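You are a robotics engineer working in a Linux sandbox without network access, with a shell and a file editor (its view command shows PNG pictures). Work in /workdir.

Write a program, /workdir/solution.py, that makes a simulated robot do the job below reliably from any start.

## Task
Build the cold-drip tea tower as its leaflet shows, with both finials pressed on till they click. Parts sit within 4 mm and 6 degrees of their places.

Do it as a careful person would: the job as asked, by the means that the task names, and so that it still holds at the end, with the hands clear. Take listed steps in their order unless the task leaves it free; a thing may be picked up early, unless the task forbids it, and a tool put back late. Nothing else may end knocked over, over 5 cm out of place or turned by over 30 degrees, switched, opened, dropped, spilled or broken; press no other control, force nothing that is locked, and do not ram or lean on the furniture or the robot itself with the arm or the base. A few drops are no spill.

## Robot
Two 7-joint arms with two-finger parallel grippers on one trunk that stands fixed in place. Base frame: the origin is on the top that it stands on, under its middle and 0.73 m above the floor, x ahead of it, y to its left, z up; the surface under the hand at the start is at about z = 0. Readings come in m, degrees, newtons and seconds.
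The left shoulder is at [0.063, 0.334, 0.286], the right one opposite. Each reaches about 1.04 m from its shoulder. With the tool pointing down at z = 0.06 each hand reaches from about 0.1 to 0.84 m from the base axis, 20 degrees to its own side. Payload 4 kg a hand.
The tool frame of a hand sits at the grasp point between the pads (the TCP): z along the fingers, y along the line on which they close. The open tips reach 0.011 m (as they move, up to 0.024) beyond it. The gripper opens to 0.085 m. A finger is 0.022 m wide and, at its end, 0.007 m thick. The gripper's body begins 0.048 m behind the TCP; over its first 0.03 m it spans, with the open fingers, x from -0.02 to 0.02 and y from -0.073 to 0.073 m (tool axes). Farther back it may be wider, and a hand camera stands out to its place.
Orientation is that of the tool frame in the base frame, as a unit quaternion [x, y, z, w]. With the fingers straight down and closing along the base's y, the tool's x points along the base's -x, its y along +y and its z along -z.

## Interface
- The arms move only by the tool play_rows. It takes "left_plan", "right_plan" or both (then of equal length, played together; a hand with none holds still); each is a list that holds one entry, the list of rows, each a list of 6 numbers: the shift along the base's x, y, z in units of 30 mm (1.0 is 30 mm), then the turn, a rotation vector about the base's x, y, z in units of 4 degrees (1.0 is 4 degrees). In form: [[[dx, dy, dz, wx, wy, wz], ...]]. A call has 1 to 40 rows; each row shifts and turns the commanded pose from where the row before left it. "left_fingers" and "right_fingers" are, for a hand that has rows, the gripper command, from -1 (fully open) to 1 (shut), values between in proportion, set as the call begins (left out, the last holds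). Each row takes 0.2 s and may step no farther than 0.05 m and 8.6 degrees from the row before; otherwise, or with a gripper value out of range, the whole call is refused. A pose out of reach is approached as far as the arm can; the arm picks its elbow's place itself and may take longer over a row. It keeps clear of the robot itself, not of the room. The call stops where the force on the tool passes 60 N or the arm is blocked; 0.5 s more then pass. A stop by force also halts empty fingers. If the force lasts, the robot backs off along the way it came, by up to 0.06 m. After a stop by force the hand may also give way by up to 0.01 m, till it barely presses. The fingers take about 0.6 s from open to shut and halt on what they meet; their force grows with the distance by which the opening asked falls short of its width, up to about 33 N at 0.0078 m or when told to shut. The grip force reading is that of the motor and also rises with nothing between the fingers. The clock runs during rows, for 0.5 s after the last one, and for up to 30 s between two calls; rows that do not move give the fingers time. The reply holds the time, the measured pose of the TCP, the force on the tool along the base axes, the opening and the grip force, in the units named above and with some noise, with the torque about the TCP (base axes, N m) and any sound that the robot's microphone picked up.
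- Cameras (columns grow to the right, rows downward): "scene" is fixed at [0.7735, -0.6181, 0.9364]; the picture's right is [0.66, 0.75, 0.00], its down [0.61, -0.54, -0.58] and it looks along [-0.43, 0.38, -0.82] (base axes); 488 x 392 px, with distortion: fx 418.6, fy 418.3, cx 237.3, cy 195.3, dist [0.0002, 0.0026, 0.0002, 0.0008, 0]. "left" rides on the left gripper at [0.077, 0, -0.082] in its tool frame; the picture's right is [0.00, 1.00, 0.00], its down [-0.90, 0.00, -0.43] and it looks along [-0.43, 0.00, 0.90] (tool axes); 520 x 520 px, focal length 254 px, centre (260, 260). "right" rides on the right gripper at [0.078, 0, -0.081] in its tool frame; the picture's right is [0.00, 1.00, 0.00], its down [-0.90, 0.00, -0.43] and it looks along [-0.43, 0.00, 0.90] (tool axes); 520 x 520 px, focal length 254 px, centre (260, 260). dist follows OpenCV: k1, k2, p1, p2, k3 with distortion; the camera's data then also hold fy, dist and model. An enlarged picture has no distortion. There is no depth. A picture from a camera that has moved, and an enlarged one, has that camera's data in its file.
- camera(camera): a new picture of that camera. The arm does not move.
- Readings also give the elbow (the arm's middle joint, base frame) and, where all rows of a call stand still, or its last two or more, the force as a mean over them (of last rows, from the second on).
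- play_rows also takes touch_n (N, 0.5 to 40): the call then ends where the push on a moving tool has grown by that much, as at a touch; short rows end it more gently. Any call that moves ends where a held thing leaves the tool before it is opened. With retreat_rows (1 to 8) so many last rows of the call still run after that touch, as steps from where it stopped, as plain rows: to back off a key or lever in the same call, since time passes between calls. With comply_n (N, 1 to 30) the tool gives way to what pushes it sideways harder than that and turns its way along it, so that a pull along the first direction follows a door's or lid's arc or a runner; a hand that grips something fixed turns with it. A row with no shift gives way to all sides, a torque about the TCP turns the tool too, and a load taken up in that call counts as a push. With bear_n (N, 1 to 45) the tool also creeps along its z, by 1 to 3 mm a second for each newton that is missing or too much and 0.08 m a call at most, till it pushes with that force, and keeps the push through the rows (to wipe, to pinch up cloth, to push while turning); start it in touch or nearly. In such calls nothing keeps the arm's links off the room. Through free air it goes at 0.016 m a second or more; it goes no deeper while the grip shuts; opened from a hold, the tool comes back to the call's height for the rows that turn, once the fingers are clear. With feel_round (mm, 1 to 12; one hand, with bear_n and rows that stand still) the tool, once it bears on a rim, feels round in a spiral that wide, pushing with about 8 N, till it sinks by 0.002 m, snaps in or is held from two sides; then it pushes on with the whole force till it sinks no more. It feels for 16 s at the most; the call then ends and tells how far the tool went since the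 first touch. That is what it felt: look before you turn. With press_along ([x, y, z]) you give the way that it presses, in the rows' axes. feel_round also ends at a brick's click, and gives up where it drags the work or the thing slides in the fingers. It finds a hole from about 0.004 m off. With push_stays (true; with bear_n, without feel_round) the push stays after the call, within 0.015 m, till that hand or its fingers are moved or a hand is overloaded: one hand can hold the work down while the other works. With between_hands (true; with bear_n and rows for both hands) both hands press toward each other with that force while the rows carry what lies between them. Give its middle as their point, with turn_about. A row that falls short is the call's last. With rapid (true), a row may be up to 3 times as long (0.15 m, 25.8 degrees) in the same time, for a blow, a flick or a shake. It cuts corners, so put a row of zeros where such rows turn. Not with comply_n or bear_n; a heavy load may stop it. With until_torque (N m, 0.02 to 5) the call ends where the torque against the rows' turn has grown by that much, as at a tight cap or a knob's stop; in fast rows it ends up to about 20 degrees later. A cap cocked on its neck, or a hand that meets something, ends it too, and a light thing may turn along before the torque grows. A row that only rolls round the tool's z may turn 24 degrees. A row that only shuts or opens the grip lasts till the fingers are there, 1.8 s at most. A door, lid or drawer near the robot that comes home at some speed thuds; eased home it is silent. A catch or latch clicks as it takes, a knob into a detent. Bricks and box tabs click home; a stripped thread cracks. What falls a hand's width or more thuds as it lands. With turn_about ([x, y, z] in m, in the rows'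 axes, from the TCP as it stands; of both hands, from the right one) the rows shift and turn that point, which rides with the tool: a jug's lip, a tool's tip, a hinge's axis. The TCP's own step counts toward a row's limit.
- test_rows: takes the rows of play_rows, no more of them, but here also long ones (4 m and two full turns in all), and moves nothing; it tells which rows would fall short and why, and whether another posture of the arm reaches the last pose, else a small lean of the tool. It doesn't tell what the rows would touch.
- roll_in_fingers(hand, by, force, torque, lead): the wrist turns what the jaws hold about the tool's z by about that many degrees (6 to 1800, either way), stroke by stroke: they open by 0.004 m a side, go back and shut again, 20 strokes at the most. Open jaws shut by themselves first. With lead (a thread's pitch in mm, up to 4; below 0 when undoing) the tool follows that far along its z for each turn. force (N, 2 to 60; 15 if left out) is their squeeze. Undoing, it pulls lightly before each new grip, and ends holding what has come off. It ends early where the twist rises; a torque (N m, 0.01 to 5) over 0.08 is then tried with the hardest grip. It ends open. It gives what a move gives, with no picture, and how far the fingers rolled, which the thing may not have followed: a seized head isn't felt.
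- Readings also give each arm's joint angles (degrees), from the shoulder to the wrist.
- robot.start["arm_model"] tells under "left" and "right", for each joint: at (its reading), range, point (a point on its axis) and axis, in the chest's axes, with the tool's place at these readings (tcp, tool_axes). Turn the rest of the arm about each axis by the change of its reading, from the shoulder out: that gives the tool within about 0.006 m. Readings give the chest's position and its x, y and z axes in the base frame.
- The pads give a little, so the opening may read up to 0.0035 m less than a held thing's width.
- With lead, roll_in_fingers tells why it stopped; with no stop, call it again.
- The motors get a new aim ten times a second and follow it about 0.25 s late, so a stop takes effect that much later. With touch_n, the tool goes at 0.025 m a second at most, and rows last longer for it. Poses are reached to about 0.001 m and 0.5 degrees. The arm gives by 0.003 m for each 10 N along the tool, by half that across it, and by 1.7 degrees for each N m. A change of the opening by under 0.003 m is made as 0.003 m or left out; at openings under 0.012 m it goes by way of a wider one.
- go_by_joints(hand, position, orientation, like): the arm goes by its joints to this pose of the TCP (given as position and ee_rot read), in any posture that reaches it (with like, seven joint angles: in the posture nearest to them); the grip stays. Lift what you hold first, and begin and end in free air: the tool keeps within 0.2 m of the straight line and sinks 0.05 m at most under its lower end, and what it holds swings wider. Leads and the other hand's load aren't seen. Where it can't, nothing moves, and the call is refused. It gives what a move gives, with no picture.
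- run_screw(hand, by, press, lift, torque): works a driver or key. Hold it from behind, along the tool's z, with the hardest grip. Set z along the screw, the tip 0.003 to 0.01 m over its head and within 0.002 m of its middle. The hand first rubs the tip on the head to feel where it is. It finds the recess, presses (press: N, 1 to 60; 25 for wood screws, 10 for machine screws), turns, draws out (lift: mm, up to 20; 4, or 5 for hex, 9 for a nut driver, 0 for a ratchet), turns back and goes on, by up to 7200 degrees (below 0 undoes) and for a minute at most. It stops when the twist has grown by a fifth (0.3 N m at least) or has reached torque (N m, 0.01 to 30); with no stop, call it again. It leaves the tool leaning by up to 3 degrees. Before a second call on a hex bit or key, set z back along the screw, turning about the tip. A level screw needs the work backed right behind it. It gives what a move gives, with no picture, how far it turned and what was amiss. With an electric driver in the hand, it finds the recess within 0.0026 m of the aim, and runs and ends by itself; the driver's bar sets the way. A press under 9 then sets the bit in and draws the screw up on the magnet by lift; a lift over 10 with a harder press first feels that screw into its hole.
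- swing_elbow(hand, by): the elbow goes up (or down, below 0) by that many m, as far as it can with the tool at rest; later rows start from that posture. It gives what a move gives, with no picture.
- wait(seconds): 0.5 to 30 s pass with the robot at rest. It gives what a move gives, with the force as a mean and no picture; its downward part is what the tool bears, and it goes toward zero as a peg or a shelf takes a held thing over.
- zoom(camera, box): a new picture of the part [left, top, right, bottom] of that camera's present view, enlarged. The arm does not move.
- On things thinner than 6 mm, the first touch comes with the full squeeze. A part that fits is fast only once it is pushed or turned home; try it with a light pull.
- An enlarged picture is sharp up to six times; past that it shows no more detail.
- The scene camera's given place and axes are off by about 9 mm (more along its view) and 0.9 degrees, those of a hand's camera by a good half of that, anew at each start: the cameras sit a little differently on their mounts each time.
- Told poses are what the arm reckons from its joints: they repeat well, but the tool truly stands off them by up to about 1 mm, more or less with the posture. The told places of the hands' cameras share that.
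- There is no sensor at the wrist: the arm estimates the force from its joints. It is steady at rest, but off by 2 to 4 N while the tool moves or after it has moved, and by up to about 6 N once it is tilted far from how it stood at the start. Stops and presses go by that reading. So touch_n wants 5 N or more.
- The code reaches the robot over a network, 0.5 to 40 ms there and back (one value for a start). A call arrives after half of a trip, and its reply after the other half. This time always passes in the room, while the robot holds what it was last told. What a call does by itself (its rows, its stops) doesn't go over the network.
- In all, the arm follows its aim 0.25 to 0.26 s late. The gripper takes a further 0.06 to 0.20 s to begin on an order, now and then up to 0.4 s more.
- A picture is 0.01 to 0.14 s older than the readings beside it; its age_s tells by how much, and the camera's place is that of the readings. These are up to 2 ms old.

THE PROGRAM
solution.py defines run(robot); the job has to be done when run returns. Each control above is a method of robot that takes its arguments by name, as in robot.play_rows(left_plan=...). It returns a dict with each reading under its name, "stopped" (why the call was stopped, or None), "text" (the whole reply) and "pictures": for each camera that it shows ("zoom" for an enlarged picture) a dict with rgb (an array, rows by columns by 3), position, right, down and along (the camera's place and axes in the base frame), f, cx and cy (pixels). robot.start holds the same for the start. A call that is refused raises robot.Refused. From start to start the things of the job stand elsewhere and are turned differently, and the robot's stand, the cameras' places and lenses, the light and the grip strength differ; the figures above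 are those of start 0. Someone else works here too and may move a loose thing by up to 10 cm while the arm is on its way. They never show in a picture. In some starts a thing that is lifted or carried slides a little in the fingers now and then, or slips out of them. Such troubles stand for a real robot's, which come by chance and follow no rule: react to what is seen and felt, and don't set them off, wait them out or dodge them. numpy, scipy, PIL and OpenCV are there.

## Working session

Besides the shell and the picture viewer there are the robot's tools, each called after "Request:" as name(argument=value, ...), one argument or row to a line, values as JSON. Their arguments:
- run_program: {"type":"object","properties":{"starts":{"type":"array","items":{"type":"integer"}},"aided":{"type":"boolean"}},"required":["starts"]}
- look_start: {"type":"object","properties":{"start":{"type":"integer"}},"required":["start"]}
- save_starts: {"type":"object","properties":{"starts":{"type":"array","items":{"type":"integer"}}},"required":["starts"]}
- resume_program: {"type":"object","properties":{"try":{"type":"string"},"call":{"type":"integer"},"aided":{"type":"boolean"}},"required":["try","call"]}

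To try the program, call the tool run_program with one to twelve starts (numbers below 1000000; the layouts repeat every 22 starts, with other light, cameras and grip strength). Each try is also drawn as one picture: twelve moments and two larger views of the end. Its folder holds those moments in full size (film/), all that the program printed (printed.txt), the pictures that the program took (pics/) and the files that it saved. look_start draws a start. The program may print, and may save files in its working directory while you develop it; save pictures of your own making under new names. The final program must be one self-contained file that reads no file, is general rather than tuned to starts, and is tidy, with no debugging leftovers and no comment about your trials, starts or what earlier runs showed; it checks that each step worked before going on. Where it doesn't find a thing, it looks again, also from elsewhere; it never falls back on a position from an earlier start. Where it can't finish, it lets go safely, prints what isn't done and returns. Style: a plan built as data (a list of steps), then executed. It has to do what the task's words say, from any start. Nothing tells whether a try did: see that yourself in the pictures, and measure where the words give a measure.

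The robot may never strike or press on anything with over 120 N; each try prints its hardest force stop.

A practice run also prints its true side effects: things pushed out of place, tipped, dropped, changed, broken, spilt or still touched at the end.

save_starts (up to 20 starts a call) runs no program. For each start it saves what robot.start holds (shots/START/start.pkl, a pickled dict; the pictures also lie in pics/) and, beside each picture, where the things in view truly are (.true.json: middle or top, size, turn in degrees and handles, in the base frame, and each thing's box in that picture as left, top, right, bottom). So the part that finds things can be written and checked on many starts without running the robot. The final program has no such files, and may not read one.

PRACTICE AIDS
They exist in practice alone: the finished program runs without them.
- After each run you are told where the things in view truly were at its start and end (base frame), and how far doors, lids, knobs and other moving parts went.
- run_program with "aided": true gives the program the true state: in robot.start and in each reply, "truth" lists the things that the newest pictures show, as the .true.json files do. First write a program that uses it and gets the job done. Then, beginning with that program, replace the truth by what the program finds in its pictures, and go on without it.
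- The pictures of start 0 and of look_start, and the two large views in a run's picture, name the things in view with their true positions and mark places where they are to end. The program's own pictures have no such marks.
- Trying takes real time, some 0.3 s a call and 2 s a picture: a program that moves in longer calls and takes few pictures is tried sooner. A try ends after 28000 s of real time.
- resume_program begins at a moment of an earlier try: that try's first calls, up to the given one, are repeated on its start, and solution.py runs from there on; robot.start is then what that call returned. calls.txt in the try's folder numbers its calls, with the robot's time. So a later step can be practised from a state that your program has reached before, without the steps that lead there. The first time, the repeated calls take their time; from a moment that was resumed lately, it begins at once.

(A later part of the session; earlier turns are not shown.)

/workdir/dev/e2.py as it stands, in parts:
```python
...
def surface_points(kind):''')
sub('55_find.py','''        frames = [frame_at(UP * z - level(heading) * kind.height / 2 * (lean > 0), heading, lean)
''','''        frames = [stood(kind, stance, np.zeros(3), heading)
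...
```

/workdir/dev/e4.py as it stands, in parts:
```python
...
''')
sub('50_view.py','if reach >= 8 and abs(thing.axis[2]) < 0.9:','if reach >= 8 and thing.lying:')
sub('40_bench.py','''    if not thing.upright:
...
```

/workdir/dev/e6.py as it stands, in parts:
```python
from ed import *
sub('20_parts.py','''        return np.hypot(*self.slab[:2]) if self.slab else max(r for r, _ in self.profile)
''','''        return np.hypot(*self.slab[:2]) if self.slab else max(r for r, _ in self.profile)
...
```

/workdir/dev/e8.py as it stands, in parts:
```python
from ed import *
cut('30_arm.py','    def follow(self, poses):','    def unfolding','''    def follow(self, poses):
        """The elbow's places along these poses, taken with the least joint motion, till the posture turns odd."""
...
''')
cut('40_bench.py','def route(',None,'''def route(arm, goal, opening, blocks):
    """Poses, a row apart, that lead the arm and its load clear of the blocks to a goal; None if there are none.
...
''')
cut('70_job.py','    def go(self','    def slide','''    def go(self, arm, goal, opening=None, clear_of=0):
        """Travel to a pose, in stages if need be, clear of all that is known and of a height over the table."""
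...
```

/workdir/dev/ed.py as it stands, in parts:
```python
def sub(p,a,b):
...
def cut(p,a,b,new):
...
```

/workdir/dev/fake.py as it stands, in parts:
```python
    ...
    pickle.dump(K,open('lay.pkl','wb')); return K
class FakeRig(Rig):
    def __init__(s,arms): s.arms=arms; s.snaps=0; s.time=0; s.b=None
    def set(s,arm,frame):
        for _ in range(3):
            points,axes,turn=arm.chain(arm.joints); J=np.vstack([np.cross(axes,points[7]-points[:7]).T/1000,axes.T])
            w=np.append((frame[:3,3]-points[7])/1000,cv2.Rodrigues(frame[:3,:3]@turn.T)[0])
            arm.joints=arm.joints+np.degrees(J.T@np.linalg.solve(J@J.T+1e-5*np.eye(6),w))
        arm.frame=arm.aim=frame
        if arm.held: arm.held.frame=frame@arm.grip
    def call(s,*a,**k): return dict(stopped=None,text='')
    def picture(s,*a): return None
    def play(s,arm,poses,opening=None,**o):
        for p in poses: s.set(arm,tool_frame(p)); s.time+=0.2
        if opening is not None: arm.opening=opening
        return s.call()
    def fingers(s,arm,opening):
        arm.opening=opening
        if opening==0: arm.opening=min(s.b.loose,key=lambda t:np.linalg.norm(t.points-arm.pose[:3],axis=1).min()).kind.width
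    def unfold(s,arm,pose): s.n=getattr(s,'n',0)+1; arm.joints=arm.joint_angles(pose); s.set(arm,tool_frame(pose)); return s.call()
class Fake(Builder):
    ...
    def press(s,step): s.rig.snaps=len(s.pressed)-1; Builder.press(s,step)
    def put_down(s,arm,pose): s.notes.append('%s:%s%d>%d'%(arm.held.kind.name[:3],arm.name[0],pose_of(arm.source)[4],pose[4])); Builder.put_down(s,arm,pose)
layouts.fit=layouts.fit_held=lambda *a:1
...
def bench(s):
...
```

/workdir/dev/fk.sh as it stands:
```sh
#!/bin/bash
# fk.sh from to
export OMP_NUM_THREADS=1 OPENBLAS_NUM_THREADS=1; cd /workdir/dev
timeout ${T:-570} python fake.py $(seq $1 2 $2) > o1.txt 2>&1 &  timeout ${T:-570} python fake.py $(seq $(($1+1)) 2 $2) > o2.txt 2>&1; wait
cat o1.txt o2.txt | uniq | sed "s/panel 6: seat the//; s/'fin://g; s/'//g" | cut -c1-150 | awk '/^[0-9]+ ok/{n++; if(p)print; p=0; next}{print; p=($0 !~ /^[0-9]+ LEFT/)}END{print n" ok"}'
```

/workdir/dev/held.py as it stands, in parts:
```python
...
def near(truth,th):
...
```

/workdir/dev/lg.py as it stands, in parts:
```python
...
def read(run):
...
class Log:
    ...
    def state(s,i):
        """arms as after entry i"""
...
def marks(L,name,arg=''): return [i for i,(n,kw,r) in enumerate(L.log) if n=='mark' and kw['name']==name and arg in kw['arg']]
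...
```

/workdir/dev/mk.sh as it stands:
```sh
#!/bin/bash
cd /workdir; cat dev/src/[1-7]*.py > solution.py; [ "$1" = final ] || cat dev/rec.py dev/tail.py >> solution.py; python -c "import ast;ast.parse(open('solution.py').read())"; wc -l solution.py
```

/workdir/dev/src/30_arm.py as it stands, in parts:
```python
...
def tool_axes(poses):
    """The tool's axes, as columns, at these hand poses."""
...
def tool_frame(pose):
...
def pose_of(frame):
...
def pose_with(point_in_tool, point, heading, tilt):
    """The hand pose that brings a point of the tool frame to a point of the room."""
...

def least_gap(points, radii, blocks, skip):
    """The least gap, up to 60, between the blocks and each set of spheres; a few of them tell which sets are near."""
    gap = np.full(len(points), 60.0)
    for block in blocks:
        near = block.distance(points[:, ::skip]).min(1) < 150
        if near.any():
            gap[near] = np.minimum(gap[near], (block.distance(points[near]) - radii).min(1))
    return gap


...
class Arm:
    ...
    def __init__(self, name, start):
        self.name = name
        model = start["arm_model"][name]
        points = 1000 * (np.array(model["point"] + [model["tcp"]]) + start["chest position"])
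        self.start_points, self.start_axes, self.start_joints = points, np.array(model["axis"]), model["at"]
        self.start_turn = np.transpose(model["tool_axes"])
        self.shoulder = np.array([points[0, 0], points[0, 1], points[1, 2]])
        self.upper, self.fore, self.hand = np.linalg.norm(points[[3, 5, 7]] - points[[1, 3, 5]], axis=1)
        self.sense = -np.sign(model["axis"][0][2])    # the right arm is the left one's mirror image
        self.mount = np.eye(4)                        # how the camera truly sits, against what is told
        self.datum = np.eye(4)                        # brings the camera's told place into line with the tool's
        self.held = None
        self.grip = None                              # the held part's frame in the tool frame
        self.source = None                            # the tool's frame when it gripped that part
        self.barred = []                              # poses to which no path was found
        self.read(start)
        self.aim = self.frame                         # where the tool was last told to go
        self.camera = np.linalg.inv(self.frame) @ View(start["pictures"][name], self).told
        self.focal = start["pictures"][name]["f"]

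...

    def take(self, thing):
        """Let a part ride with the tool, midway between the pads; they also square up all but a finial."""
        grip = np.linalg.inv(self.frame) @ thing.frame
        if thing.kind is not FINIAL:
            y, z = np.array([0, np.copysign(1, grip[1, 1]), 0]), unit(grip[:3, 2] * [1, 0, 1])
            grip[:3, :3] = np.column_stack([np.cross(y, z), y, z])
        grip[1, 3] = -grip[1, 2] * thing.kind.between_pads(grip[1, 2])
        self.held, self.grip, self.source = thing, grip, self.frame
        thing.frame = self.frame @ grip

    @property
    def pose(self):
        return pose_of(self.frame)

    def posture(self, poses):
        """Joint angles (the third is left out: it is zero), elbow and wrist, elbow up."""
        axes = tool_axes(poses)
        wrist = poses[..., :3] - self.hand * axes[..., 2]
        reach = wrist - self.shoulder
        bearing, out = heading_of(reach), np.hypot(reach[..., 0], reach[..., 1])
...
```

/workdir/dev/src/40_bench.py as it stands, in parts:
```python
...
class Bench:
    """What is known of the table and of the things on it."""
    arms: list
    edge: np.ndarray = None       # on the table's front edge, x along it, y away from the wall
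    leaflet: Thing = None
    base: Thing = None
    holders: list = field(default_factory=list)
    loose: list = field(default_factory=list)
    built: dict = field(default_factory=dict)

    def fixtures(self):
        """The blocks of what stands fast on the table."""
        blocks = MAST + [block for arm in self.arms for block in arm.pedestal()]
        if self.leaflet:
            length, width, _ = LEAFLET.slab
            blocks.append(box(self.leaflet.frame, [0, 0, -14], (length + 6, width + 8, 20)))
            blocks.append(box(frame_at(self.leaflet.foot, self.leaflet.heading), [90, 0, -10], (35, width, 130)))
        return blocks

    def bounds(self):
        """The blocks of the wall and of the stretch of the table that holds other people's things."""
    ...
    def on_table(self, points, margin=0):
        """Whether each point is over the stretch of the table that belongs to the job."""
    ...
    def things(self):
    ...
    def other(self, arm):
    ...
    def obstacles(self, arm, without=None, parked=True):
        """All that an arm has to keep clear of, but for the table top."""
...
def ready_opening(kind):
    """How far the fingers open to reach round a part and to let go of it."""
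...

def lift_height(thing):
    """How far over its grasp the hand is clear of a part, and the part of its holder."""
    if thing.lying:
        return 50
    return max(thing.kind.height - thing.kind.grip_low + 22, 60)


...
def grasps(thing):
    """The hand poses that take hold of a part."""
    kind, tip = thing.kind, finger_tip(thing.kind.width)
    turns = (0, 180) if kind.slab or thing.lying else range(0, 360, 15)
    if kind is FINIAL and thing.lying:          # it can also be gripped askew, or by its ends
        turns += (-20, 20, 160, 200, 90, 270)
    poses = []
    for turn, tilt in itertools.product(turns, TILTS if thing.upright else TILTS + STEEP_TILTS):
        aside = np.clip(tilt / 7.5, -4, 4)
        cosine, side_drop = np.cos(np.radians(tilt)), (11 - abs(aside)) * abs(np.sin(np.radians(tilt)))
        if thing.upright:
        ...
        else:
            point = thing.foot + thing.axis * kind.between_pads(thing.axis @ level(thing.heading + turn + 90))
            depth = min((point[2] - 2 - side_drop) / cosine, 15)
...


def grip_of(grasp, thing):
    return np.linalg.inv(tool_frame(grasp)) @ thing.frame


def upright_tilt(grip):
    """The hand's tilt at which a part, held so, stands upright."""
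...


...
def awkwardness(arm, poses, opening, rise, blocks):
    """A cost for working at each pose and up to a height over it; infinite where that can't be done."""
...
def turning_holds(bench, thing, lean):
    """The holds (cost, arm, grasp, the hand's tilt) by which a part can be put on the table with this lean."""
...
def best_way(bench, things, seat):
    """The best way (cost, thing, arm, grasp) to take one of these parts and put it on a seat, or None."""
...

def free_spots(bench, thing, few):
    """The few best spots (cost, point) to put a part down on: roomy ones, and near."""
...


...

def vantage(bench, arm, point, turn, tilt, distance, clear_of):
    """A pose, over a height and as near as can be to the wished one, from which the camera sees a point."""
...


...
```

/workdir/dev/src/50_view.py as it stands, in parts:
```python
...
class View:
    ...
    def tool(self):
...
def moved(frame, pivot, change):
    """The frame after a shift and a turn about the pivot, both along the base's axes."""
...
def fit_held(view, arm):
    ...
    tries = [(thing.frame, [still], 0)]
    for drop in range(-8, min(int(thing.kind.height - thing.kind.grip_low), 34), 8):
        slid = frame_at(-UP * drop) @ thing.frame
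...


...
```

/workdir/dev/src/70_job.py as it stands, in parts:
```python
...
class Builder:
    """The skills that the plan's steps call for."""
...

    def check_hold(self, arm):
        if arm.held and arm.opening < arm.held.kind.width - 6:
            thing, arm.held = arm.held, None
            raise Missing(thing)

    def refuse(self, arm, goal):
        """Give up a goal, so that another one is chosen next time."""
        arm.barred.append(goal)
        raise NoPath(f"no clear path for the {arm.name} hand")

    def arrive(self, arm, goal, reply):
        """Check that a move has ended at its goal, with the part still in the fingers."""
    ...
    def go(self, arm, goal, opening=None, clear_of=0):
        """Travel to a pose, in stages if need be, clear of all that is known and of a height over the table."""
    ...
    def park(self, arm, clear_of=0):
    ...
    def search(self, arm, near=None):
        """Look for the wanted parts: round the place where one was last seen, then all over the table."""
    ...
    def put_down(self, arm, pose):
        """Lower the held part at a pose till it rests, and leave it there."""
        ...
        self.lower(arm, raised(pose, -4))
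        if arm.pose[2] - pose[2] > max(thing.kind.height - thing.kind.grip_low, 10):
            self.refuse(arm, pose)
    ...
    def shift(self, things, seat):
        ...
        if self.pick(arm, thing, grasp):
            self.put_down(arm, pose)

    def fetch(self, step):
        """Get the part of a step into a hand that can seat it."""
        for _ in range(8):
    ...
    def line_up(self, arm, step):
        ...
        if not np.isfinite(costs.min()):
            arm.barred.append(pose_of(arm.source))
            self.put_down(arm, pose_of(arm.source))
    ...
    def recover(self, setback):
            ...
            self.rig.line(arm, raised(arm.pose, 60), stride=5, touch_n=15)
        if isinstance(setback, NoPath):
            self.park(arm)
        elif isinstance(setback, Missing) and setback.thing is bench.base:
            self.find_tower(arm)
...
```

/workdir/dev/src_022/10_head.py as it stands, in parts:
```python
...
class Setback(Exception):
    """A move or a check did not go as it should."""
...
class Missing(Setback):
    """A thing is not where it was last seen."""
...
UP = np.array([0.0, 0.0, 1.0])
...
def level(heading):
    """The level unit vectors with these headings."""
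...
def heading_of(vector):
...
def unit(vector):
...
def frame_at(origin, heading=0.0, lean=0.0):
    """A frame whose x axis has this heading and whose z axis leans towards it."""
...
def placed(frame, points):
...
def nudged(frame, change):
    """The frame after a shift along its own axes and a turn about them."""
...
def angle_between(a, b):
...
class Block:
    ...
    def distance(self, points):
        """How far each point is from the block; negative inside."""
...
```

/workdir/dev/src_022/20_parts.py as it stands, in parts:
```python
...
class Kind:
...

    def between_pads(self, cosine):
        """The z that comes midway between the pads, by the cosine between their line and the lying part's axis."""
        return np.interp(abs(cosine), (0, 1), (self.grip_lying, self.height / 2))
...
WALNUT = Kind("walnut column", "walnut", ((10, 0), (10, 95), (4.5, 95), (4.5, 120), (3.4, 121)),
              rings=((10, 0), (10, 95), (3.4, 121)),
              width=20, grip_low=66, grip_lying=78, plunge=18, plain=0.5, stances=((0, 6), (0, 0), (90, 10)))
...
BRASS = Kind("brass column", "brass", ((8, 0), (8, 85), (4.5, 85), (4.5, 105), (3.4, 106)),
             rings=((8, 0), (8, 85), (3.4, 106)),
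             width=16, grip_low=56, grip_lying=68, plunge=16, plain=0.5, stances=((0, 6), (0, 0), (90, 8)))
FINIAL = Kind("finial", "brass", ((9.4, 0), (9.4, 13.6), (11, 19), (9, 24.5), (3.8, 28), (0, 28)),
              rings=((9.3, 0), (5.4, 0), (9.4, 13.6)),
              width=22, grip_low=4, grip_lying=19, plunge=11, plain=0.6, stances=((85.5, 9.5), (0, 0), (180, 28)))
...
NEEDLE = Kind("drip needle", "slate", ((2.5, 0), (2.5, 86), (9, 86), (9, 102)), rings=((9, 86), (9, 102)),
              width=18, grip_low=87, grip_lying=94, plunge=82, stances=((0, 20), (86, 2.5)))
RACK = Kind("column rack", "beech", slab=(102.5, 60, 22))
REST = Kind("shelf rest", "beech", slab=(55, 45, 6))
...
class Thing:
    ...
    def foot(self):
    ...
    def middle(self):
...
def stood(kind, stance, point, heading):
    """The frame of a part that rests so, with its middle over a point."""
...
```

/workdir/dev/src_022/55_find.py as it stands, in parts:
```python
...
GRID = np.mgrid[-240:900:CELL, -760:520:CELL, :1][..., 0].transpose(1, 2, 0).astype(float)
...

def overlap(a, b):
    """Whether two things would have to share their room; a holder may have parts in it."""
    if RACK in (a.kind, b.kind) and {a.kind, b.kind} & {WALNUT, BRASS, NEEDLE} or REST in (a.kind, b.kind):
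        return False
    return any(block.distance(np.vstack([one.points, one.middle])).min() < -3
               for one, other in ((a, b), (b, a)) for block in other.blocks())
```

```bash
cd /workdir/dev; cat > ev.py <<'E'
from lg import *
import re
for run in sorted(glob.glob('/workdir/runs/'+sys.argv[1]+'/log.pkl')):
    run=run.split('/')[-2]; st,log=read(run); out=[]; hard=None; step=''
    for i,(n,kw,r) in enumerate(log):
        if n=='mark' and kw['name'] in('seat','press'): step=kw['arg'][18:]
        if n=='setback': out.append('%d %s !! %s %s'%(i,step,kw['text'][:34],'>'.join(kw['where'][1:])))
        if isinstance(r,str): out.append('%d REFUSED %s'%(i,r[:150]))
        if isinstance(r,dict) and 'text' in r:
            t=r['text']; m=re.search('hardest press.*',t); hard=m.group(0) if m else hard
            for l in t.split('\n'):
                if 'leant' in l or 'heard' in l and 'snap' not in l or 'out of reach' in l: out.append('%d %s %s'%(i,step,l[:150]))
            if r.get('stopped') and 'force on the t' not in r['stopped'] or r.get('stopped') and 'touch_n' not in kw:
                h='left' if 'left_plan' in kw else 'right'; out.append('%d %s z%.0f %s'%(i,step,r[h+'_position'][2]*1000,r['stopped'][:90]))
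    print('==',run,hard or ''); print('\n'.join(out))
E
python ev.py '023*'; python held.py '023_*' | grep -E "==|S14|insp.*insp"
```

```text
== 023_start37 
366 brew glass !! the brew glass is not where it was fetch>pick>sight
672 finial (first) !! no clear path for the left hand fetch>shift>pick>overlook>go>refuse
== 023_start39 
125 flask !! the flask is not where it was fetch>pick>rise>slide>arrive>check_hold
129 flask heard: thud
220 walnut column (first) z173 stopped in row 8 (left hand): the held thing left the tool; the commanded pose is now the 
222 walnut column (first) !! the walnut column is not where it  fetch>pick>rise>slide>arrive>check_hold
857 finial (first) !! the finial is not where it was fetch>shift>pick>sight
== 023_start40 

== 023_start49 
856 finial (second) !! no clear path for the right hand fetch>shift>pick>overlook>go>refuse
944 finial (second) !! no clear path for the right hand fetch>shift>pick>slide>check_links>refuse
1088 finial (second) !! no clear path for the right hand fetch>shift>pick>slide>check_links>refuse
1377 finial (second) !! no clear path for the right hand fetch>shift>pick>overlook>go>refuse
== 023_start50 
891 finial (second) !! no clear path for the right hand fetch>shift>pick>slide>check_links>refuse
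== 023_start52 
890 finial (second) !! no clear path for the right hand fetch>shift>pick>slide>check_links>refuse
937 finial (second) !! no clear path for the right hand fetch>shift>pick>slide>check_links>refuse
===== 023_start37
===== 023_start39
236 walnut 1: | l base(-0.0 1.3 -1.4) -0.1° SLIDE q0.71 err(-3.1 1.8 15.3) slip14 tl0 S8@126 S14@126 | l base(-0.3 0.7 -2.3) 0.0° still q0.69 err(-3.4 0.7 11.8) slip12 tl1 S8@108 insp q0.87 0.3
===== 023_start40
===== 023_start49
===== 023_start50
===== 023_start52
```

```bash
cd /workdir/dev; python lg.py 023_start39 120 135 | cut -c1-190;  python lg.py 023_start39 212 345 | grep -v "fit fit_held" | cut -c1-170 | sed 's/column//; s/  */ /g'
```

```text
121    fit sight flask 1 q 0.66 [-0.1 -0.1  0. ] [0. 0. 0.]
122 play r 1  t143 [315.3 -63.8  53.9  44.9  14.8] o75.9 f [-2.  2.  1.] q3 -7  
123 play r 1 {'fingers': 1.0} t145 [315.5 -63.8  54.1  44.9  14.8] o57.5 f [-2.  2.  1.] q3 -7  
124 play r 8  t147 [314.5 -64.8 124.   45.   14.9] o44.9 f [-3.  2. -0.] q3 -8  
125 !! {'text': 'the flask is not where it was', 'where': ['seat', 'fetch', 'pick', 'rise', 'slide', 'arrive', 'check_hold']}
126 ## recover the flask is not where it was
127 play r 13 {'touch_n': 15} t150 [315.1 -64.1 184.   45.   15.2] o44.9 f [-3.  2. -2.] q3 -9  
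128 ## search 
129 play r 12 {'fingers': -1.0} t153 [260.3 -36.4 277.9 -29.2  -0.1] o85.1 f [-1.  2. -1.] q3 -0  ['heard: thud']
130 camera right 
132 play r 12 {'fingers': -1.0} t156 [ 271.7 -109.7  277.5   46.4    0.2] o85.1 f [-2.  3.  0.] q3 -3  
133 camera right 
212 fit sight walnut 1 q 0.86 [-0.2 -0.3 0. ] [0. 0. 0.]
213 play l 1 t200 [650.7 237.9 172.5 -45. 0.3] o38.4 f [0. 1. 0.] q3 -24 
214 play l 16 {'touch_n': 8} t203 [650.3 237.9 95.5 -45. -0.3] o38.0 f [2. 3. 4.] q3 -24 
215 zoom left [156, 235, 355, 434]
217 fit sight walnut 1 q 0.80 [-0.1 -0.1 0. ] [0. 0. 0.]
218 play l 1 t204 [650.4 237.8 96.1 -45. -0.4] o38.4 f [2. 3. 4.] q3 -24 
219 play l 1 {'fingers': 1.0} t205 [650.4 237.7 96.1 -45. -0.4] o20.0 f [2. 3. 4.] q3 -24 
220 play l 8 t208 [650.2 237.6 173.2 -45. -0.4] o0.0 f [0. 1. 1.] q3 -25 stopped in row 8 (left hand): the held thing left 
221 wait r 0 {'seconds': 1} t209 [ 426.5 -231.7 430.8 15.2 0.3] o76.8 f [-1. 3. 1.] q3 18 
222 !! {'text': 'the walnut is not where it was', 'where': ['seat', 'fetch', 'pick', 'rise', 'slide', 'arrive', 'check_hold']}
223 ## recover the walnut is not where it was
224 ## search 
225 play l 7 {'fingers': -1.0} t212 [644. 297.5 278.1 -84.1 -0.2] o85.1 f [0. 1. 1.] q3 -34 
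226 go_b l 0 t214 [644. 297.7 277.8 -84.1 -0.2] o85.1 f [1. 2. 2.] q3 -1 
227 camera left 
229 play l 12 {'fingers': -1.0} t217 [591. 246.8 277.4 -8.8 -0.2] o85.1 f [2. 3. 2.] q3 14 
230 camera left 
232 play l 11 {'fingers': -1.0} t220 [626.1 182.9 278.7 66.2 -0. ] o85.1 f [-0. 3. 0.] q3 31 
233 go_b l 0 t222 [626.2 183.1 278.6 66.1 -0. ] o85.1 f [-1. 2. 1.] q3 0 
234 camera left 
236 ## seat panel 2: seat the walnut (first)
237 ## pick 
238 play l 5 {'fingers': 0.11} t227 [653.4 238. 168. 45. 0. ] o38.4 f [-0. 3. 2.] q3 -4 
239 zoom left [204, 201, 314, 311]
241 fit sight walnut 1 q 0.76 [-4.6 -0.3 0. ] [0. 0. 0.]
242 camera left 
244 fit check_neighbours brass 1 q 0.62 [ 1.4 -0.5 0. ] [0. 0. 0.]
245 play l 1 {'touch_n': 8} t228 [649.3 236.8 166.8 45. 0. ] o38.4 f [0. 4. 2.] q3 -4 
246 zoom left [208, 206, 306, 304]
248 fit sight walnut 1 q 0.75 [-0.7 -1. 0. ] [0. 0. 0.]
249 play l 1 t228 [648.5 235.5 166.7 45. 0. ] o38.4 f [0. 4. 2.] q3 -4 
250 play l 16 {'touch_n': 8} t232 [648.5 235.9 89.7 44.9 0.1] o38.4 f [-2. 3. 2.] q3 -3 
251 zoom left [156, 235, 356, 435]
253 fit sight walnut 1 q 0.70 [-0. -0.3 0. ] [0. 0. 0.]
254 play l 1 t233 [648.8 235.8 90.2 44.9 0. ] o38.4 f [-2. 3. 3.] q3 -3 
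255 play l 1 {'fingers': 1.0} t234 [648.8 236.2 90.5 45. 0. ] o19.6 f [-1. 3. 3.] q3 -3 
256 play l 8 t236 [648.2 235.6 167. 45. 0. ] o19.6 f [-0. 2. -1.] q3 -3 
257 ## line_up 
258 play l 15 t240 [392.5 130.5 210.5 -0.7 0.2] o19.6 f [-1. 3. 3.] q3 -19 
259 zoom left [206, 165, 379, 338]
261 fit sight_tower base 2 q 0.65 [1.8 2.4 0. ] [ 0. 0. -0.6]
262 play l 9 t242 [392.9 60.4 169.9 -0.7 0.1] o19.6 f [1. 2. 1.] q3 -18 
263 zoom left [125, 175, 310, 360]
265 fit sight_tower base 2 q 0.75 [-0.8 -0.2 -1.5] [0. 0. 0.2]
266 play l 3 t243 [393.4 97.5 154.4 -1.1 -0.3] o19.6 f [-0. 2. 2.] q3 -18 
267 zoom left [161, 180, 355, 374]
269 fit sight_tower base 2 q 0.75 [-0.1 -0.1 0.1] [ 0. 0. -0.]
270 zoom left [152, 217, 363, 428]
285 fit line_up base 1 q 0.76 [ 0. -0. 0.] [ 0. 0. -0.]
286 play l 1 t245 [393.6 96.9 136.3 -1.1 0.2] o19.6 f [-1. 4. 4.] q3 -17 
287 ## lower 
288 play l 11 {'touch_n': 8} t247 [393.9 96.9 125.8 -1.1 0.2] o19.6 f [-1. 3. 4.] q3 -18 stopped in row 7 (left hand): the force on the too 
289 wait r 0 {'seconds': 1} t248 [ 426.5 -231.7 430.8 15.2 0.3] o76.8 f [-2. 3. 1.] q3 18 
290 zoom left [142, 227, 373, 458]
305 ## lower 
306 play l 9 {'touch_n': 14} t250 [394. 96.8 125.6 -1.1 0.2] o19.6 f [-1. 3. 3.] q3 -18 stopped in row 4 (left hand): the force on the too 
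307 wait r 0 {'seconds': 1} t252 [ 426.5 -231.7 430.8 15.2 0.3] o76.8 f [-2. 3. 1.] q3 18 
308 zoom left [142, 227, 373, 458]
323 play l 4 t253 [393.4 96.8 158.9 -1.1 0.1] o19.6 f [-1. 2. 0.] q3 -19 
324 ## line_up 
325 play l 3 t255 [392.8 62.1 206.6 -1. 0.1] o19.6 f [-1. 0. 2.] q3 -20 
326 zoom left [138, 166, 311, 339]
328 fit sight_tower base 2 q 0.69 [ 1.4 -1.3 0. ] [0. 0. 0.3]
329 play l 9 t257 [393.9 132.2 167.1 -1. 0.1] o19.6 f [-2. 1. 2.] q3 -18 
330 zoom left [205, 174, 393, 362]
332 fit sight_tower base 2 q 0.77 [-1.6 0.6 -2. ] [ 0. 0. -0.2]
333 play l 3 t258 [392.9 96.7 152. -1. -0.5] o19.6 f [-1. 3. 1.] q3 -17 
334 zoom left [160, 180, 356, 376]
336 fit sight_tower base 2 q 0.73 [-0.1 -0.1 -0.2] [0. 0. 0.]
337 zoom left [149, 218, 365, 434]
```

```bash
cd /workdir/dev; python lg.py 023_start49 800 1500 | grep -E "##|!!|go_b|play . [0-9][0-9] " | grep -v "touch_n': 8" | sed 's/  */ /g; s/f \[.*\] q3/q3/; s/{.*fingers.*}//' | cut -c1-100 | head -120
```

```text
842 ## put_down 
843 play r 40 t576 [ 63.9 145.1 190.5 189.4 14.9] o21.6 q3 -41 
844 go_b r 0 t578 [ 63.9 144.9 190.7 189.3 14.8] o21.6 q3 -3 
846 ## lower 
849 ## let_go 
852 ## shift 
853 ## pick 
854 play r 28  t599 [ 70.4 131.8 132.1 31.9 18.5] o40.0 q3 13 
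855 go_b r 0 t600 [ 70.6 131.9 132.6 31.9 18.5] o40.0 q3 -1 
856 !! {'text': 'no clear path for the right hand', 'where': ['seat', 'fetch', 'shift', 'pick', 'ove
857 ## recover no clear path for the right hand
858 play r 13 {'touch_n': 15} t609 [ 70.4 131.7 193.5 31.9 18.5] o40.0 q3 -1 
859 play r 22 t614 [ 428.7 -238.8 431.1 13.7 -0.1] o40.0 q3 18 
860 ## search 
861 ## seat panel 6: seat the finial (second)
862 ## shift 
863 ## pick 
864 play r 25  t625 [ 43.2 136. 148.9 177.7 -12.6] o40.0 q3 -32 
865 go_b r 0 t627 [ 42.7 136. 148.6 177.6 -12.6] o40.0 q3 -3 
866 play r 14  t633 [ 74.2 129.3 122.1 217.9 -37.4] o40.0 q3 -14 
867 go_b r 0 t634 [ 74. 129. 121.8 218. -37.2] o40.0 q3 -4 
902 ## shift 
903 ## pick 
904 play r 32  t654 [ 80.5 144. 202.2 35.2 1.6] o40.0 q3 31 
944 !! {'text': 'no clear path for the right hand', 'where': ['seat', 'fetch', 'shift', 'pick', 'sli
945 ## recover no clear path for the right hand
946 play r 13 {'touch_n': 15} t665 [ 82.9 165.3 136.7 20.7 -0.2] o40.0 q3 32 
947 play r 21 t670 [ 429.2 -238.4 430.3 14.3 -0.3] o40.0 q3 58 
948 go_b r 0 t673 [ 429.3 -238.8 429.9 14.2 -0.1] o40.0 q3 0 
949 ## search 
950 ## seat panel 6: seat the finial (second)
951 ## shift 
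952 ## pick 
953 play r 23  t682 [119.4 130.9 197.2 147.7 0.4] o40.0 q3 -34 
954 go_b r 0 t684 [118.9 130.9 197. 147.7 0.8] o40.0 q3 -3 
1001 ## put_down 
1003 ## lower 
1006 ## let_go 
1009 ## shift 
1010 ## pick 
1011 play r 11  t713 [ 84.6 124. 159.7 212.9 -25.9] o40.0 q3 -30 
1012 go_b r 0 t715 [ 84.6 124.3 159.6 213. -26. ] o40.0 q3 -4 
1047 ## shift 
1048 ## pick 
1049 play r 18  t734 [ 77.4 162. 160.8 178.7 15.2] o40.0 q3 12 
1088 !! {'text': 'no clear path for the right hand', 'where': ['seat', 'fetch', 'shift', 'pick', 'sl
1089 ## recover no clear path for the right hand
1090 play r 13 {'touch_n': 15} t743 [ 76.9 161.5 138.8 178.2 14.9] o40.0 q3 11 
1091 play r 36 t751 [ 428.3 -237.8 429.4 13.9 -0.2] o40.0 q3 51 
1092 go_b r 0 t754 [ 428.1 -237.5 429.4 13.9 -0.2] o40.0 q3 1 
1093 ## search 
1094 ## seat panel 6: seat the finial (second)
1095 ## shift 
1096 ## pick 
1097 play r 26  t765 [ 97.2 149.5 175.2 164.8 -4.8] o40.0 q3 -32 
1098 go_b r 0 t767 [ 97.4 149.3 175.2 164.9 -4.9] o40.0 q3 -3 
1145 ## put_down 
1147 ## lower 
1149 ## let_go 
1152 ## shift 
1153 ## pick 
1155 play r 10  t799 [ 84.6 127.6 131.8 217.9 -36.3] o39.6 q3 -27 
1156 go_b r 0 t801 [ 85.1 127.9 132.2 217.7 -36.5] o39.6 q3 -4 
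1191 ## shift 
1192 ## pick 
1239 ## put_down 
1241 ## lower 
1244 ## let_go 
1247 ## shift 
1248 ## pick 
1249 play r 28  t852 [ 92.5 167.2 77.3 210.3 -42.3] o40.0 q3 1 
1283 ## shift 
1284 ## pick 
1285 play r 17  t866 [ 82.4 162.7 160.5 175.6 0.2] o40.0 q3 16 
1331 ## put_down 
1333 ## lower 
1336 ## let_go 
1339 ## shift 
1340 ## pick 
1341 play r 28  t898 [ 92.4 167.7 77.6 209.8 -41.9] o39.6 q3 1 
1375 ## shift 
1376 ## pick 
1377 !! {'text': 'no clear path for the right hand', 'where': ['seat', 'fetch', 'shift', 'pick', 'ov
1378 ## recover no clear path for the right hand
1379 play r 13 {'touch_n': 15} t913 [ 93. 167.2 137.4 209.8 -41.7] o40.0 q3 -0 
1380 play r 31 t920 [ 429.5 -237.6 429.9 13.6 -0.1] o39.6 q3 64 
1381 go_b r 0 t923 [ 429.7 -237.4 429.7 13.6 0.1] o40.0 q3 2 
1382 ## search 
1383 ## seat panel 6: seat the finial (second)
1384 ## shift 
1385 ## pick 
1386 play r 34  t936 [ 84.5 149.1 192.2 178.4 -14.8] o39.6 q3 -36 
1387 go_b r 0 t939 [ 84.5 149. 191.9 178.4 -14.9] o40.0 q3 -4 
1434 ## put_down 
1436 ## lower 
1439 ## let_go 
1442 ## shift 
1443 ## pick 
1444 play r 16  t969 [ 91.8 166.6 76.5 210.2 -42.1] o40.0 q3 -16 
1478 ## shift 
1479 ## pick 
1480 play r 16  t984 [ 85.8 162. 160. 174.6 -15.1] o40.0 q3 -7 
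```

```bash
cd /workdir/dev; cat > t34.py <<'E'
from held import *
for run in sorted(glob.glob('/workdir/runs/'+sys.argv[1]+'/log.pkl')):
    run=run.split('/')[-2]; L=Log(run); print(run)
    for i in marks(L,'put_down'):
        j=next((j for j in marks(L,'pick') if j>i),None); k=next((k for k in range(j,len(L.log)) if L.log[k][0]=='zoom'),None)
        lg=next(x for x in marks(L,'let_go') if x>i); f=L.log[lg][1]['held'][0][2]; th=Thing(FINIAL,f); L.state(lg); A=L.arms[L.log[lg][1]['held'][0][0]]
        t=near(L.log[k][2].get('truth',[]),th)
        fs=[]
        for m,kw,r in L.log[k+2:]:
            if m!='fit': break
            fs.append(kw)
        b=max(fs,key=lambda k:k['q']); s=Thing(FINIAL,b['after'][0])
        print('  ',i,A.name[0],A.pose.round(),'put',th.middle.round(),'h%d l%d'%(heading_of(th.axis),angle_between(th.axis,UP)),'seen',s.middle.round(),'h%d l%d q%.2f'%(heading_of(s.axis),angle_between(s.axis,UP),b['q']),t and (np.round(np.array(t['centre'])*1000),t['tilt']))
E
python t34.py '023*' | sed 's/array//; s/\. / /g; s/  */ /g'
```

```text
023_start37
 728 l [ 94 -169 26 150 -56.] put [ 80 -160 14.] h180 l0 seen [ 80 -161 14.] h0 l0 q0.78 (([ 80., -161., 14.]), 0)
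 919 l [ 94 -169 26 150 -56.] put [ 80 -160 14.] h180 l0 seen [ 80 -160 14.] h0 l0 q0.76 (([ 80., -160., 14.]), 0)
023_start39
 919 r [293 273 30 -30 44.] put [279 281 14.] h180 l0 seen [280 281 14.] h0 l0 q0.72 (([280., 281., 14.]), 0)
 1074 r [ 87 124 28 30 15.] put [ 80 120 11.] h30 l85 seen [ 76 123 11.] h31 l85 q0.84 (([ 78., 123., 11.]), 84)
 1169 r [333 272 30 150 -42.] put [320 280 14.] h180 l0 seen [320 281 14.] h0 l0 q0.73 (([320., 281., 14.]), 0)
023_start40
 697 r [427 -32 30 150 43.] put [440 -40 14.] h0 l0 seen [440 -40 14.] h0 l0 q0.73 (([440., -40., 14.]), 0)
 854 r [136 160 25 180 -56.] put [120 160 14.] h180 l0 seen [120 159 14.] h0 l0 q0.74 (([120., 159., 14.]), 0)
023_start49
 688 l [472 107 30 60 -42.] put [480 121 14.] h0 l0 seen [480 121 14.] h0 l0 q0.70 (([480., 120., 14.]), 0)
 842 r [ 80 162 29 190 15.] put [ 80 160 11.] h29 l85 seen [ 77 164 11.] h20 l85 q0.84 (([ 77., 163., 11.]), 84)
 1001 r [ 80 161 28 190 15.] put [ 80 160 11.] h29 l85 seen [ 77 161 11.] h18 l85 q0.85 (([ 77., 161., 11.]), 84)
 1145 r [ 83 162 26 190 0.] put [ 80 160 11.] h29 l85 seen [ 79 162 11.] h14 l85 q0.85 (([ 79., 161., 11.]), 84)
 1239 r [ 83 162 26 190 0.] put [ 80 160 11.] h30 l85 seen [ 79 162 11.] h15 l85 q0.86 (([ 78., 161., 11.]), 84)
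 1331 r [ 83 162 26 190 -0.] put [ 81 160 11.] h29 l85 seen [ 80 161 11.] h13 l85 q0.86 (([ 80., 162., 11.]), 84)
 1434 r [ 86 162 28 190 -15.] put [ 80 160 11.] h29 l85 seen [ 80 161 11.] h14 l85 q0.86 (([ 80., 161., 11.]), 84)
 1526 r [ 85 163 30 190 -15.] put [ 80 161 11.] h29 l85 seen [ 79 161 11.] h15 l85 q0.85 (([ 79., 161., 11.]), 84)
 1623 r [ 80 161 28 10 -15.] put [ 80 160 11.] h30 l85 seen [ 78 161 11.] h18 l85 q0.86 (([ 79., 160., 11.]), 85)
 1680 r [ 88 147 29 -60 44.] put [ 80 161 14.] h180 l0 seen [ 82 161 14.] h0 l0 q0.74 (([ 81., 160., 14.]), 0)
023_start50
 689 l [720 136 29 270 -42.] put [721 121 14.] h0 l0 seen [720 122 14.] h0 l0 q0.72 (([721., 121., 14.]), 0)
 843 r [277 280 28 30 15.] put [280 281 11.] h-149 l85 seen [283 280 11.] h-149 l85 q0.79 (([283., 279., 11.]), 84)
 948 r [333 273 30 150 -42.] put [320 281 14.] h180 l0 seen [320 283 14.] h0 l0 q0.73 (([321., 282., 14.]), 0)
023_start52
 683 l [447 293 30 240 -42.] put [440 280 14.] h0 l0 seen [440 280 14.] h0 l0 q0.68 (([440., 280., 14.]), 0)
 840 r [238 239 28 30 15.] put [240 241 11.] h-150 l85 seen [242 238 11.] h-148 l85 q0.81 (([243., 239., 11.]), 84)
 993 r [258 238 30 0 43.] put [242 238 14.] h0 l0 seen [242 238 14.] h0 l0 q0.73 (([242., 239., 14.]), 0)
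```

```bash
cd /workdir/dev; python - <<'E'
from ed import *
cut('20_parts.py','\n    def between_pads','\n\nPEG_X','''
    def pinched_at(self, by_ends):
        """The z that comes midway between the pads when it is gripped lying: by its ends, or across."""
        return self.height / 2 if by_ends else self.grip_lying
''')
cut('30_arm.py','    def take(self','    @property\n    def pose','''    def take(self, thing):
        """Let a part ride with the tool."""
        self.held, self.grip, self.span = thing, grip_of(self.pose, thing), self.opening
        self.source = self.pose
        thing.frame = self.frame @ self.grip

''')
sub('30_arm.py','''        self.source = None                            # the tool's frame when it gripped that part
''','''        self.span = None                              # the opening at which that part is held
        self.source = None                            # the pose in which it was gripped
''')
sub('30_arm.py','''def least_gap(''','''def grip_of(pose, thing):
    """A part's frame in the tool frame, once the pads have squared it up and have it midway between them."""
    grip, sideways = np.linalg.inv(tool_frame(pose)) @ thing.frame, np.array([0.0, 1.0, 0.0])
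    by_ends = abs(grip[1, 2]) > 0.7
    height = thing.kind.pinched_at(by_ends)
    pinch = placed(grip, UP * height) * [1, 0, 1]
    y, z = np.copysign(1, grip[1, 1]) * sideways, unit(grip[:3, 2] * [1, 0, 1])
    if by_ends:
        y, z = UP, np.copysign(1, grip[1, 2]) * sideways
    grip[:3] = np.column_stack([np.cross(y, z), y, z, pinch - height * z])
    return grip


def least_gap(''')
cut('40_bench.py','def grip_of(','def upright_tilt','')
sub('40_bench.py','kind.between_pads(thing.axis @ level(thing.heading + turn + 90))','kind.pinched_at(turn % 180 == 90)')
sub('40_bench.py','''    built: dict = field(default_factory=dict)
''','''    built: dict = field(default_factory=dict)
    used_spots: list = field(default_factory=list)
''')
cut('40_bench.py','def free_spots(','def vantage','''def free_spots(bench, thing, few, used):
    """The few best spots (cost, point) to put a part down on: roomy ones, near, and away from those already used."""
    cells = GRID[::10, ::10]
    spots = np.vstack([thing.middle * [1, 1, 0], cells[bench.on_table(cells, 70) & (cells[..., 0] > 60)]])
    blocks = bench.fixtures() + bench.bounds() + [block for other in bench.things() if other is not thing
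                                                  for block in other.blocks()]
    room = np.min([block.distance(spots + UP * 20) for block in blocks], axis=0) - thing.kind.radius
    costs = np.maximum(100 - room, 0) / 40 + np.linalg.norm(spots - thing.middle, axis=1) / 150
    costs += 4 * sum(np.linalg.norm(spots - spot, axis=1) < 70 for spot in used)
    return [(costs[i], spots[i]) for i in np.argsort(costs) if room[i] > 25][:few]


def shifts(bench, thing, stance, few):
    """Ways (cost, arm, grasp, hand pose) to put a part on one of a few spots in a stance; the best first."""
    found, spots, middle = {}, free_spots(bench, thing, few, bench.used_spots if stance[0] else []), thing.middle
    height = stood(thing.kind, stance, middle, 0)[2] @ [0, 0, thing.kind.height / 2, 1]
    places = list(itertools.product(range(len(spots)), range(0, 360, 30)))
    for cost, arm, grasp, tilt in turning_holds(bench, thing, stance[0])[:5] if spots else []:
        held = Thing(thing.kind, grip_of(grasp, thing))
        turned = -heading_of(tool_axes(np.array([0, 0, 0, 0, tilt])) @ held.axis) if stance[0] else 0
        poses = np.array([pose_with(held.middle, spots[i][1] + UP * height, turn + turned, tilt) for i, turn in places])
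        costs = cost + awkwardness(arm, poses, ready_opening(thing.kind), 60, bench.obstacles(arm, thing))
        for (i, turn), total, pose in zip(places, costs, poses):
            outcome = i, turn if stance[0] else 0
            if total + spots[i][0] < found.get(outcome, [np.inf])[0]:
                found[outcome] = total + spots[i][0], arm, grasp, pose
    return sorted(found.values(), key=lambda way: way[0])


def best_shift(bench, thing, seat, last=False):
    """The best way (cost, thing, arm, grasp, hand pose) to put a part down so that it can be seated, or None.

    A part is stood up; if that is hard where it lies, it is first laid down another way, unless this is the last go.
    """
    start = thing.frame

    def followed_up(ways):
        for cost, arm, grasp, pose in ways:
            thing.frame = tool_frame(pose) @ grip_of(grasp, thing)
            onward = best_way(bench, [thing], seat) or thing.lying and best_shift(bench, thing, seat, True)
            thing.frame = start
            if onward:
                yield cost + onward[0], thing, arm, grasp, pose

    found = []
    for stance in sorted(thing.kind.stances):
        lays = 0 < stance[0] < 180 and not (last or thing.upright or any(way[0] < 15 for way in found))
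        if stance == (0, 0) or lays:
            ways = shifts(bench, thing, stance, 2 if last else 30)
            found += itertools.islice(followed_up(ways[:80]), 1 if last else 8)
    return min(found, key=lambda way: way[0], default=None)


''')
sub('40_bench.py','''    found, spots, middle = {}, free_spots(bench, thing, few, bench.used_spots if stance[0] else []), thing.middle
    height = stood(thing.kind, stance, middle, 0)[2] @ [0, 0, thing.kind.height / 2, 1]
''','''    found, spots = {}, free_spots(bench, thing, few, bench.used_spots if stance[0] else [])
    height = Thing(thing.kind, frame_at(UP * stance[1], 0, stance[0])).middle[2]
''')
cut('55_find.py','def overlap(a, b):','    return any(block','''def overlap(a, b):
    """Whether two things would have to share their room; a holder may have parts in it, off the table's top."""
    racked = {a.kind, b.kind} & {WALNUT, BRASS, NEEDLE} and max(a.foot[2], b.foot[2]) > 3
    if RACK in (a.kind, b.kind) and racked or REST in (a.kind, b.kind):
        return False
''')
cut('70_job.py','    def check_hold(self','    def refuse','''    def check_hold(self, arm):
        """Make sure that a held part is still in the fingers, and not caught by a thinner bit farther up."""
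        thing = arm.held
        if thing and arm.opening < 3:
            arm.held = None
            raise Missing(thing)
        if thing and arm.opening < arm.span - 5:
            arm.span, arm.grip = arm.opening, nudged(arm.grip, [0, 0, -slide_room(thing.kind) + 8, 0, 0, 0])
            raise Setback(f"the {thing.kind.name} has slipped down in the fingers")

''')
sub('40_bench.py','''def lift_height(thing):''','''def slide_room(kind):
    """How far an upright part can slide down before it leaves the fingers."""
    return kind.height - kind.grip_low


def lift_height(thing):''')
sub('40_bench.py','max(thing.kind.height - thing.kind.grip_low + 22, 60)','max(slide_room(thing.kind) + 22, 60)')
sub('50_view.py','min(int(thing.kind.height - thing.kind.grip_low), 34)','min(slide_room(thing.kind), 34)')
sub('70_job.py','max(thing.kind.height - thing.kind.grip_low, 10)','slide_room(thing.kind)')
s=open('src/70_job.py').read().replace('pose_of(arm.source)','arm.source'); open('src/70_job.py','w').write(s)
sub('70_job.py','''            self.put_down(arm, pose)

''','''            self.put_down(arm, pose)
            self.bench.used_spots.append(thing.middle * [1, 1, 0])

''')
sub('70_job.py','''        if isinstance(setback, NoPath):
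            self.park(arm)
''','''        if arm.held and arm.span < arm.held.kind.width - 5:
            self.put_down(arm, arm.source)
        if isinstance(setback, NoPath):
            self.park(arm)
''')
E
grep -n "between_pads\|grip_of\|\.source" src/*.py *.py | cut -c1-140
```

```text
src/30_arm.py:94:def grip_of(pose, thing):
src/30_arm.py:139:        self.source = None                            # the pose in which it was gripped
src/30_arm.py:158:        self.held, self.grip, self.span = thing, grip_of(self.pose, thing), self.opening
src/30_arm.py:159:        self.source = self.pose
src/40_bench.py:186:        grip, as_it_is = grip_of(grasp, thing), abs(angle_between(thing.axis, UP) - lean) < 10
src/40_bench.py:198:            key = thing, arm, round(upright_tilt(grip_of(grasp, thing)))
src/40_bench.py:200:                onward[key] = placement_costs(bench, arm, thing, grip_of(grasp, thing), seat)[1].min()
src/40_bench.py:224:        held = Thing(thing.kind, grip_of(grasp, thing))
src/40_bench.py:244:            thing.frame = tool_frame(pose) @ grip_of(grasp, thing)
src/70_job.py:325:            arm.barred.append(arm.source)
src/70_job.py:326:            self.put_down(arm, arm.source)
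src/70_job.py:364:                self.put_down(arm, arm.source)
src/70_job.py:428:            self.put_down(arm, arm.source)
src/70_job.py:467:                        self.put_down(arm, arm.source)
e4.py:43:        grip = grip_of(grasp, thing)
e4.py:56:        held_at, blocks = placed(grip_of(grasp, thing), middle), bench.obstacles(arm, thing)
e6.py:5:    def between_pads(self, cosine):
e6.py:9:sub('30_arm.py','-grip[1, 2] * thing.kind.grip_lying','-grip[1, 2] * thing.kind.between_pads(grip[1, 2])')
e6.py:16:''','''            point = thing.foot + thing.axis * kind.between_pads(thing.axis @ level(thing.heading + turn + 90))
e6.py:25:        grip, as_it_is = grip_of(grasp, thing), abs(angle_between(thing.axis, UP) - lean) < 10
e6.py:49:        held_at, turned = placed(grip_of(grasp, thing), middle), grasp[3] - thing.heading if stance[0] else 0
fake.py:44:    def put_down(s,arm,pose): s.notes.append('%s:%s%d>%d'%(arm.held.kind.name[:3],arm.name[0],pose_of(arm.source)[4],pose[4])); B
t13.py:12:            out+=' shift %.1f %s %s -> %s'%(w[0],w[2].name,w[3].round(),w[4].round()); th.frame=tool_frame(w[4])@grip_of(w[3],th);
```

```bash
cd /workdir/dev; python - <<'E'
s=open('fake.py').read()
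s=s.replace("pose_of(arm.source)[4],pose[4])); Builder.put_down(s,arm,pose)","""arm.source[4],pose[4])); th=arm.held; Builder.put_down(s,arm,pose); th.frame=moved(th.frame,th.middle,np.r_[RNG.uniform(-3,3,2),0,0,0,RNG.uniform(-10,10)])""")
s=s.replace("class FakeRig","RNG=np.random.default_rng(0)\nclass FakeRig")
open('fake.py','w').write(s)
E
time ./fk.sh 0 43;  cat o1.txt o2.txt | grep -E "^[0-9]+ " | awk '{n=gsub(/fin:/,""); c[n]++} END{for(k in c) print k,c[k]}'
```

```text
 finial (second): no clear path for the right hand
4 ok [r44>-40, r14>15, r43>-41] u20 325s 19s
 finial (second): no clear path for the right hand
8 ok [l43>-41, r15>15, r-42>43] u17 346s 27s
 finial (second): no clear path for the right hand
30 ok [r29>-54, r14>15, r-49>35] u15 328s 27s
 finial (second): the finial cannot be reached
38 LEFT 5 [r44>-41] u8 195s 7s
 finial (second): no clear path for the right hand
5 ok [l44>-40, r14>15, r37>-47] u16 359s 41s
 finial (second): no clear path for the left hand
 finial (second): the finial cannot be seated as it was held
21 ok [l44>-41, l29>30, l29>29, l38>38, l44>-41] u18 370s 27s
 finial (first): no clear path for the right hand
 finial (second): no clear path for the right hand
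27 ok [r38>-47, r0>0, r30>-55] u19 352s 36s
43 ok
1 1
2 21
3 19
4 2
5 1
real	7m33.271s
user	14m31.396s
sys	0m1.455s
```

```bash
cd /workdir/dev; ./mk.sh
```

```text
1984 solution.py
```

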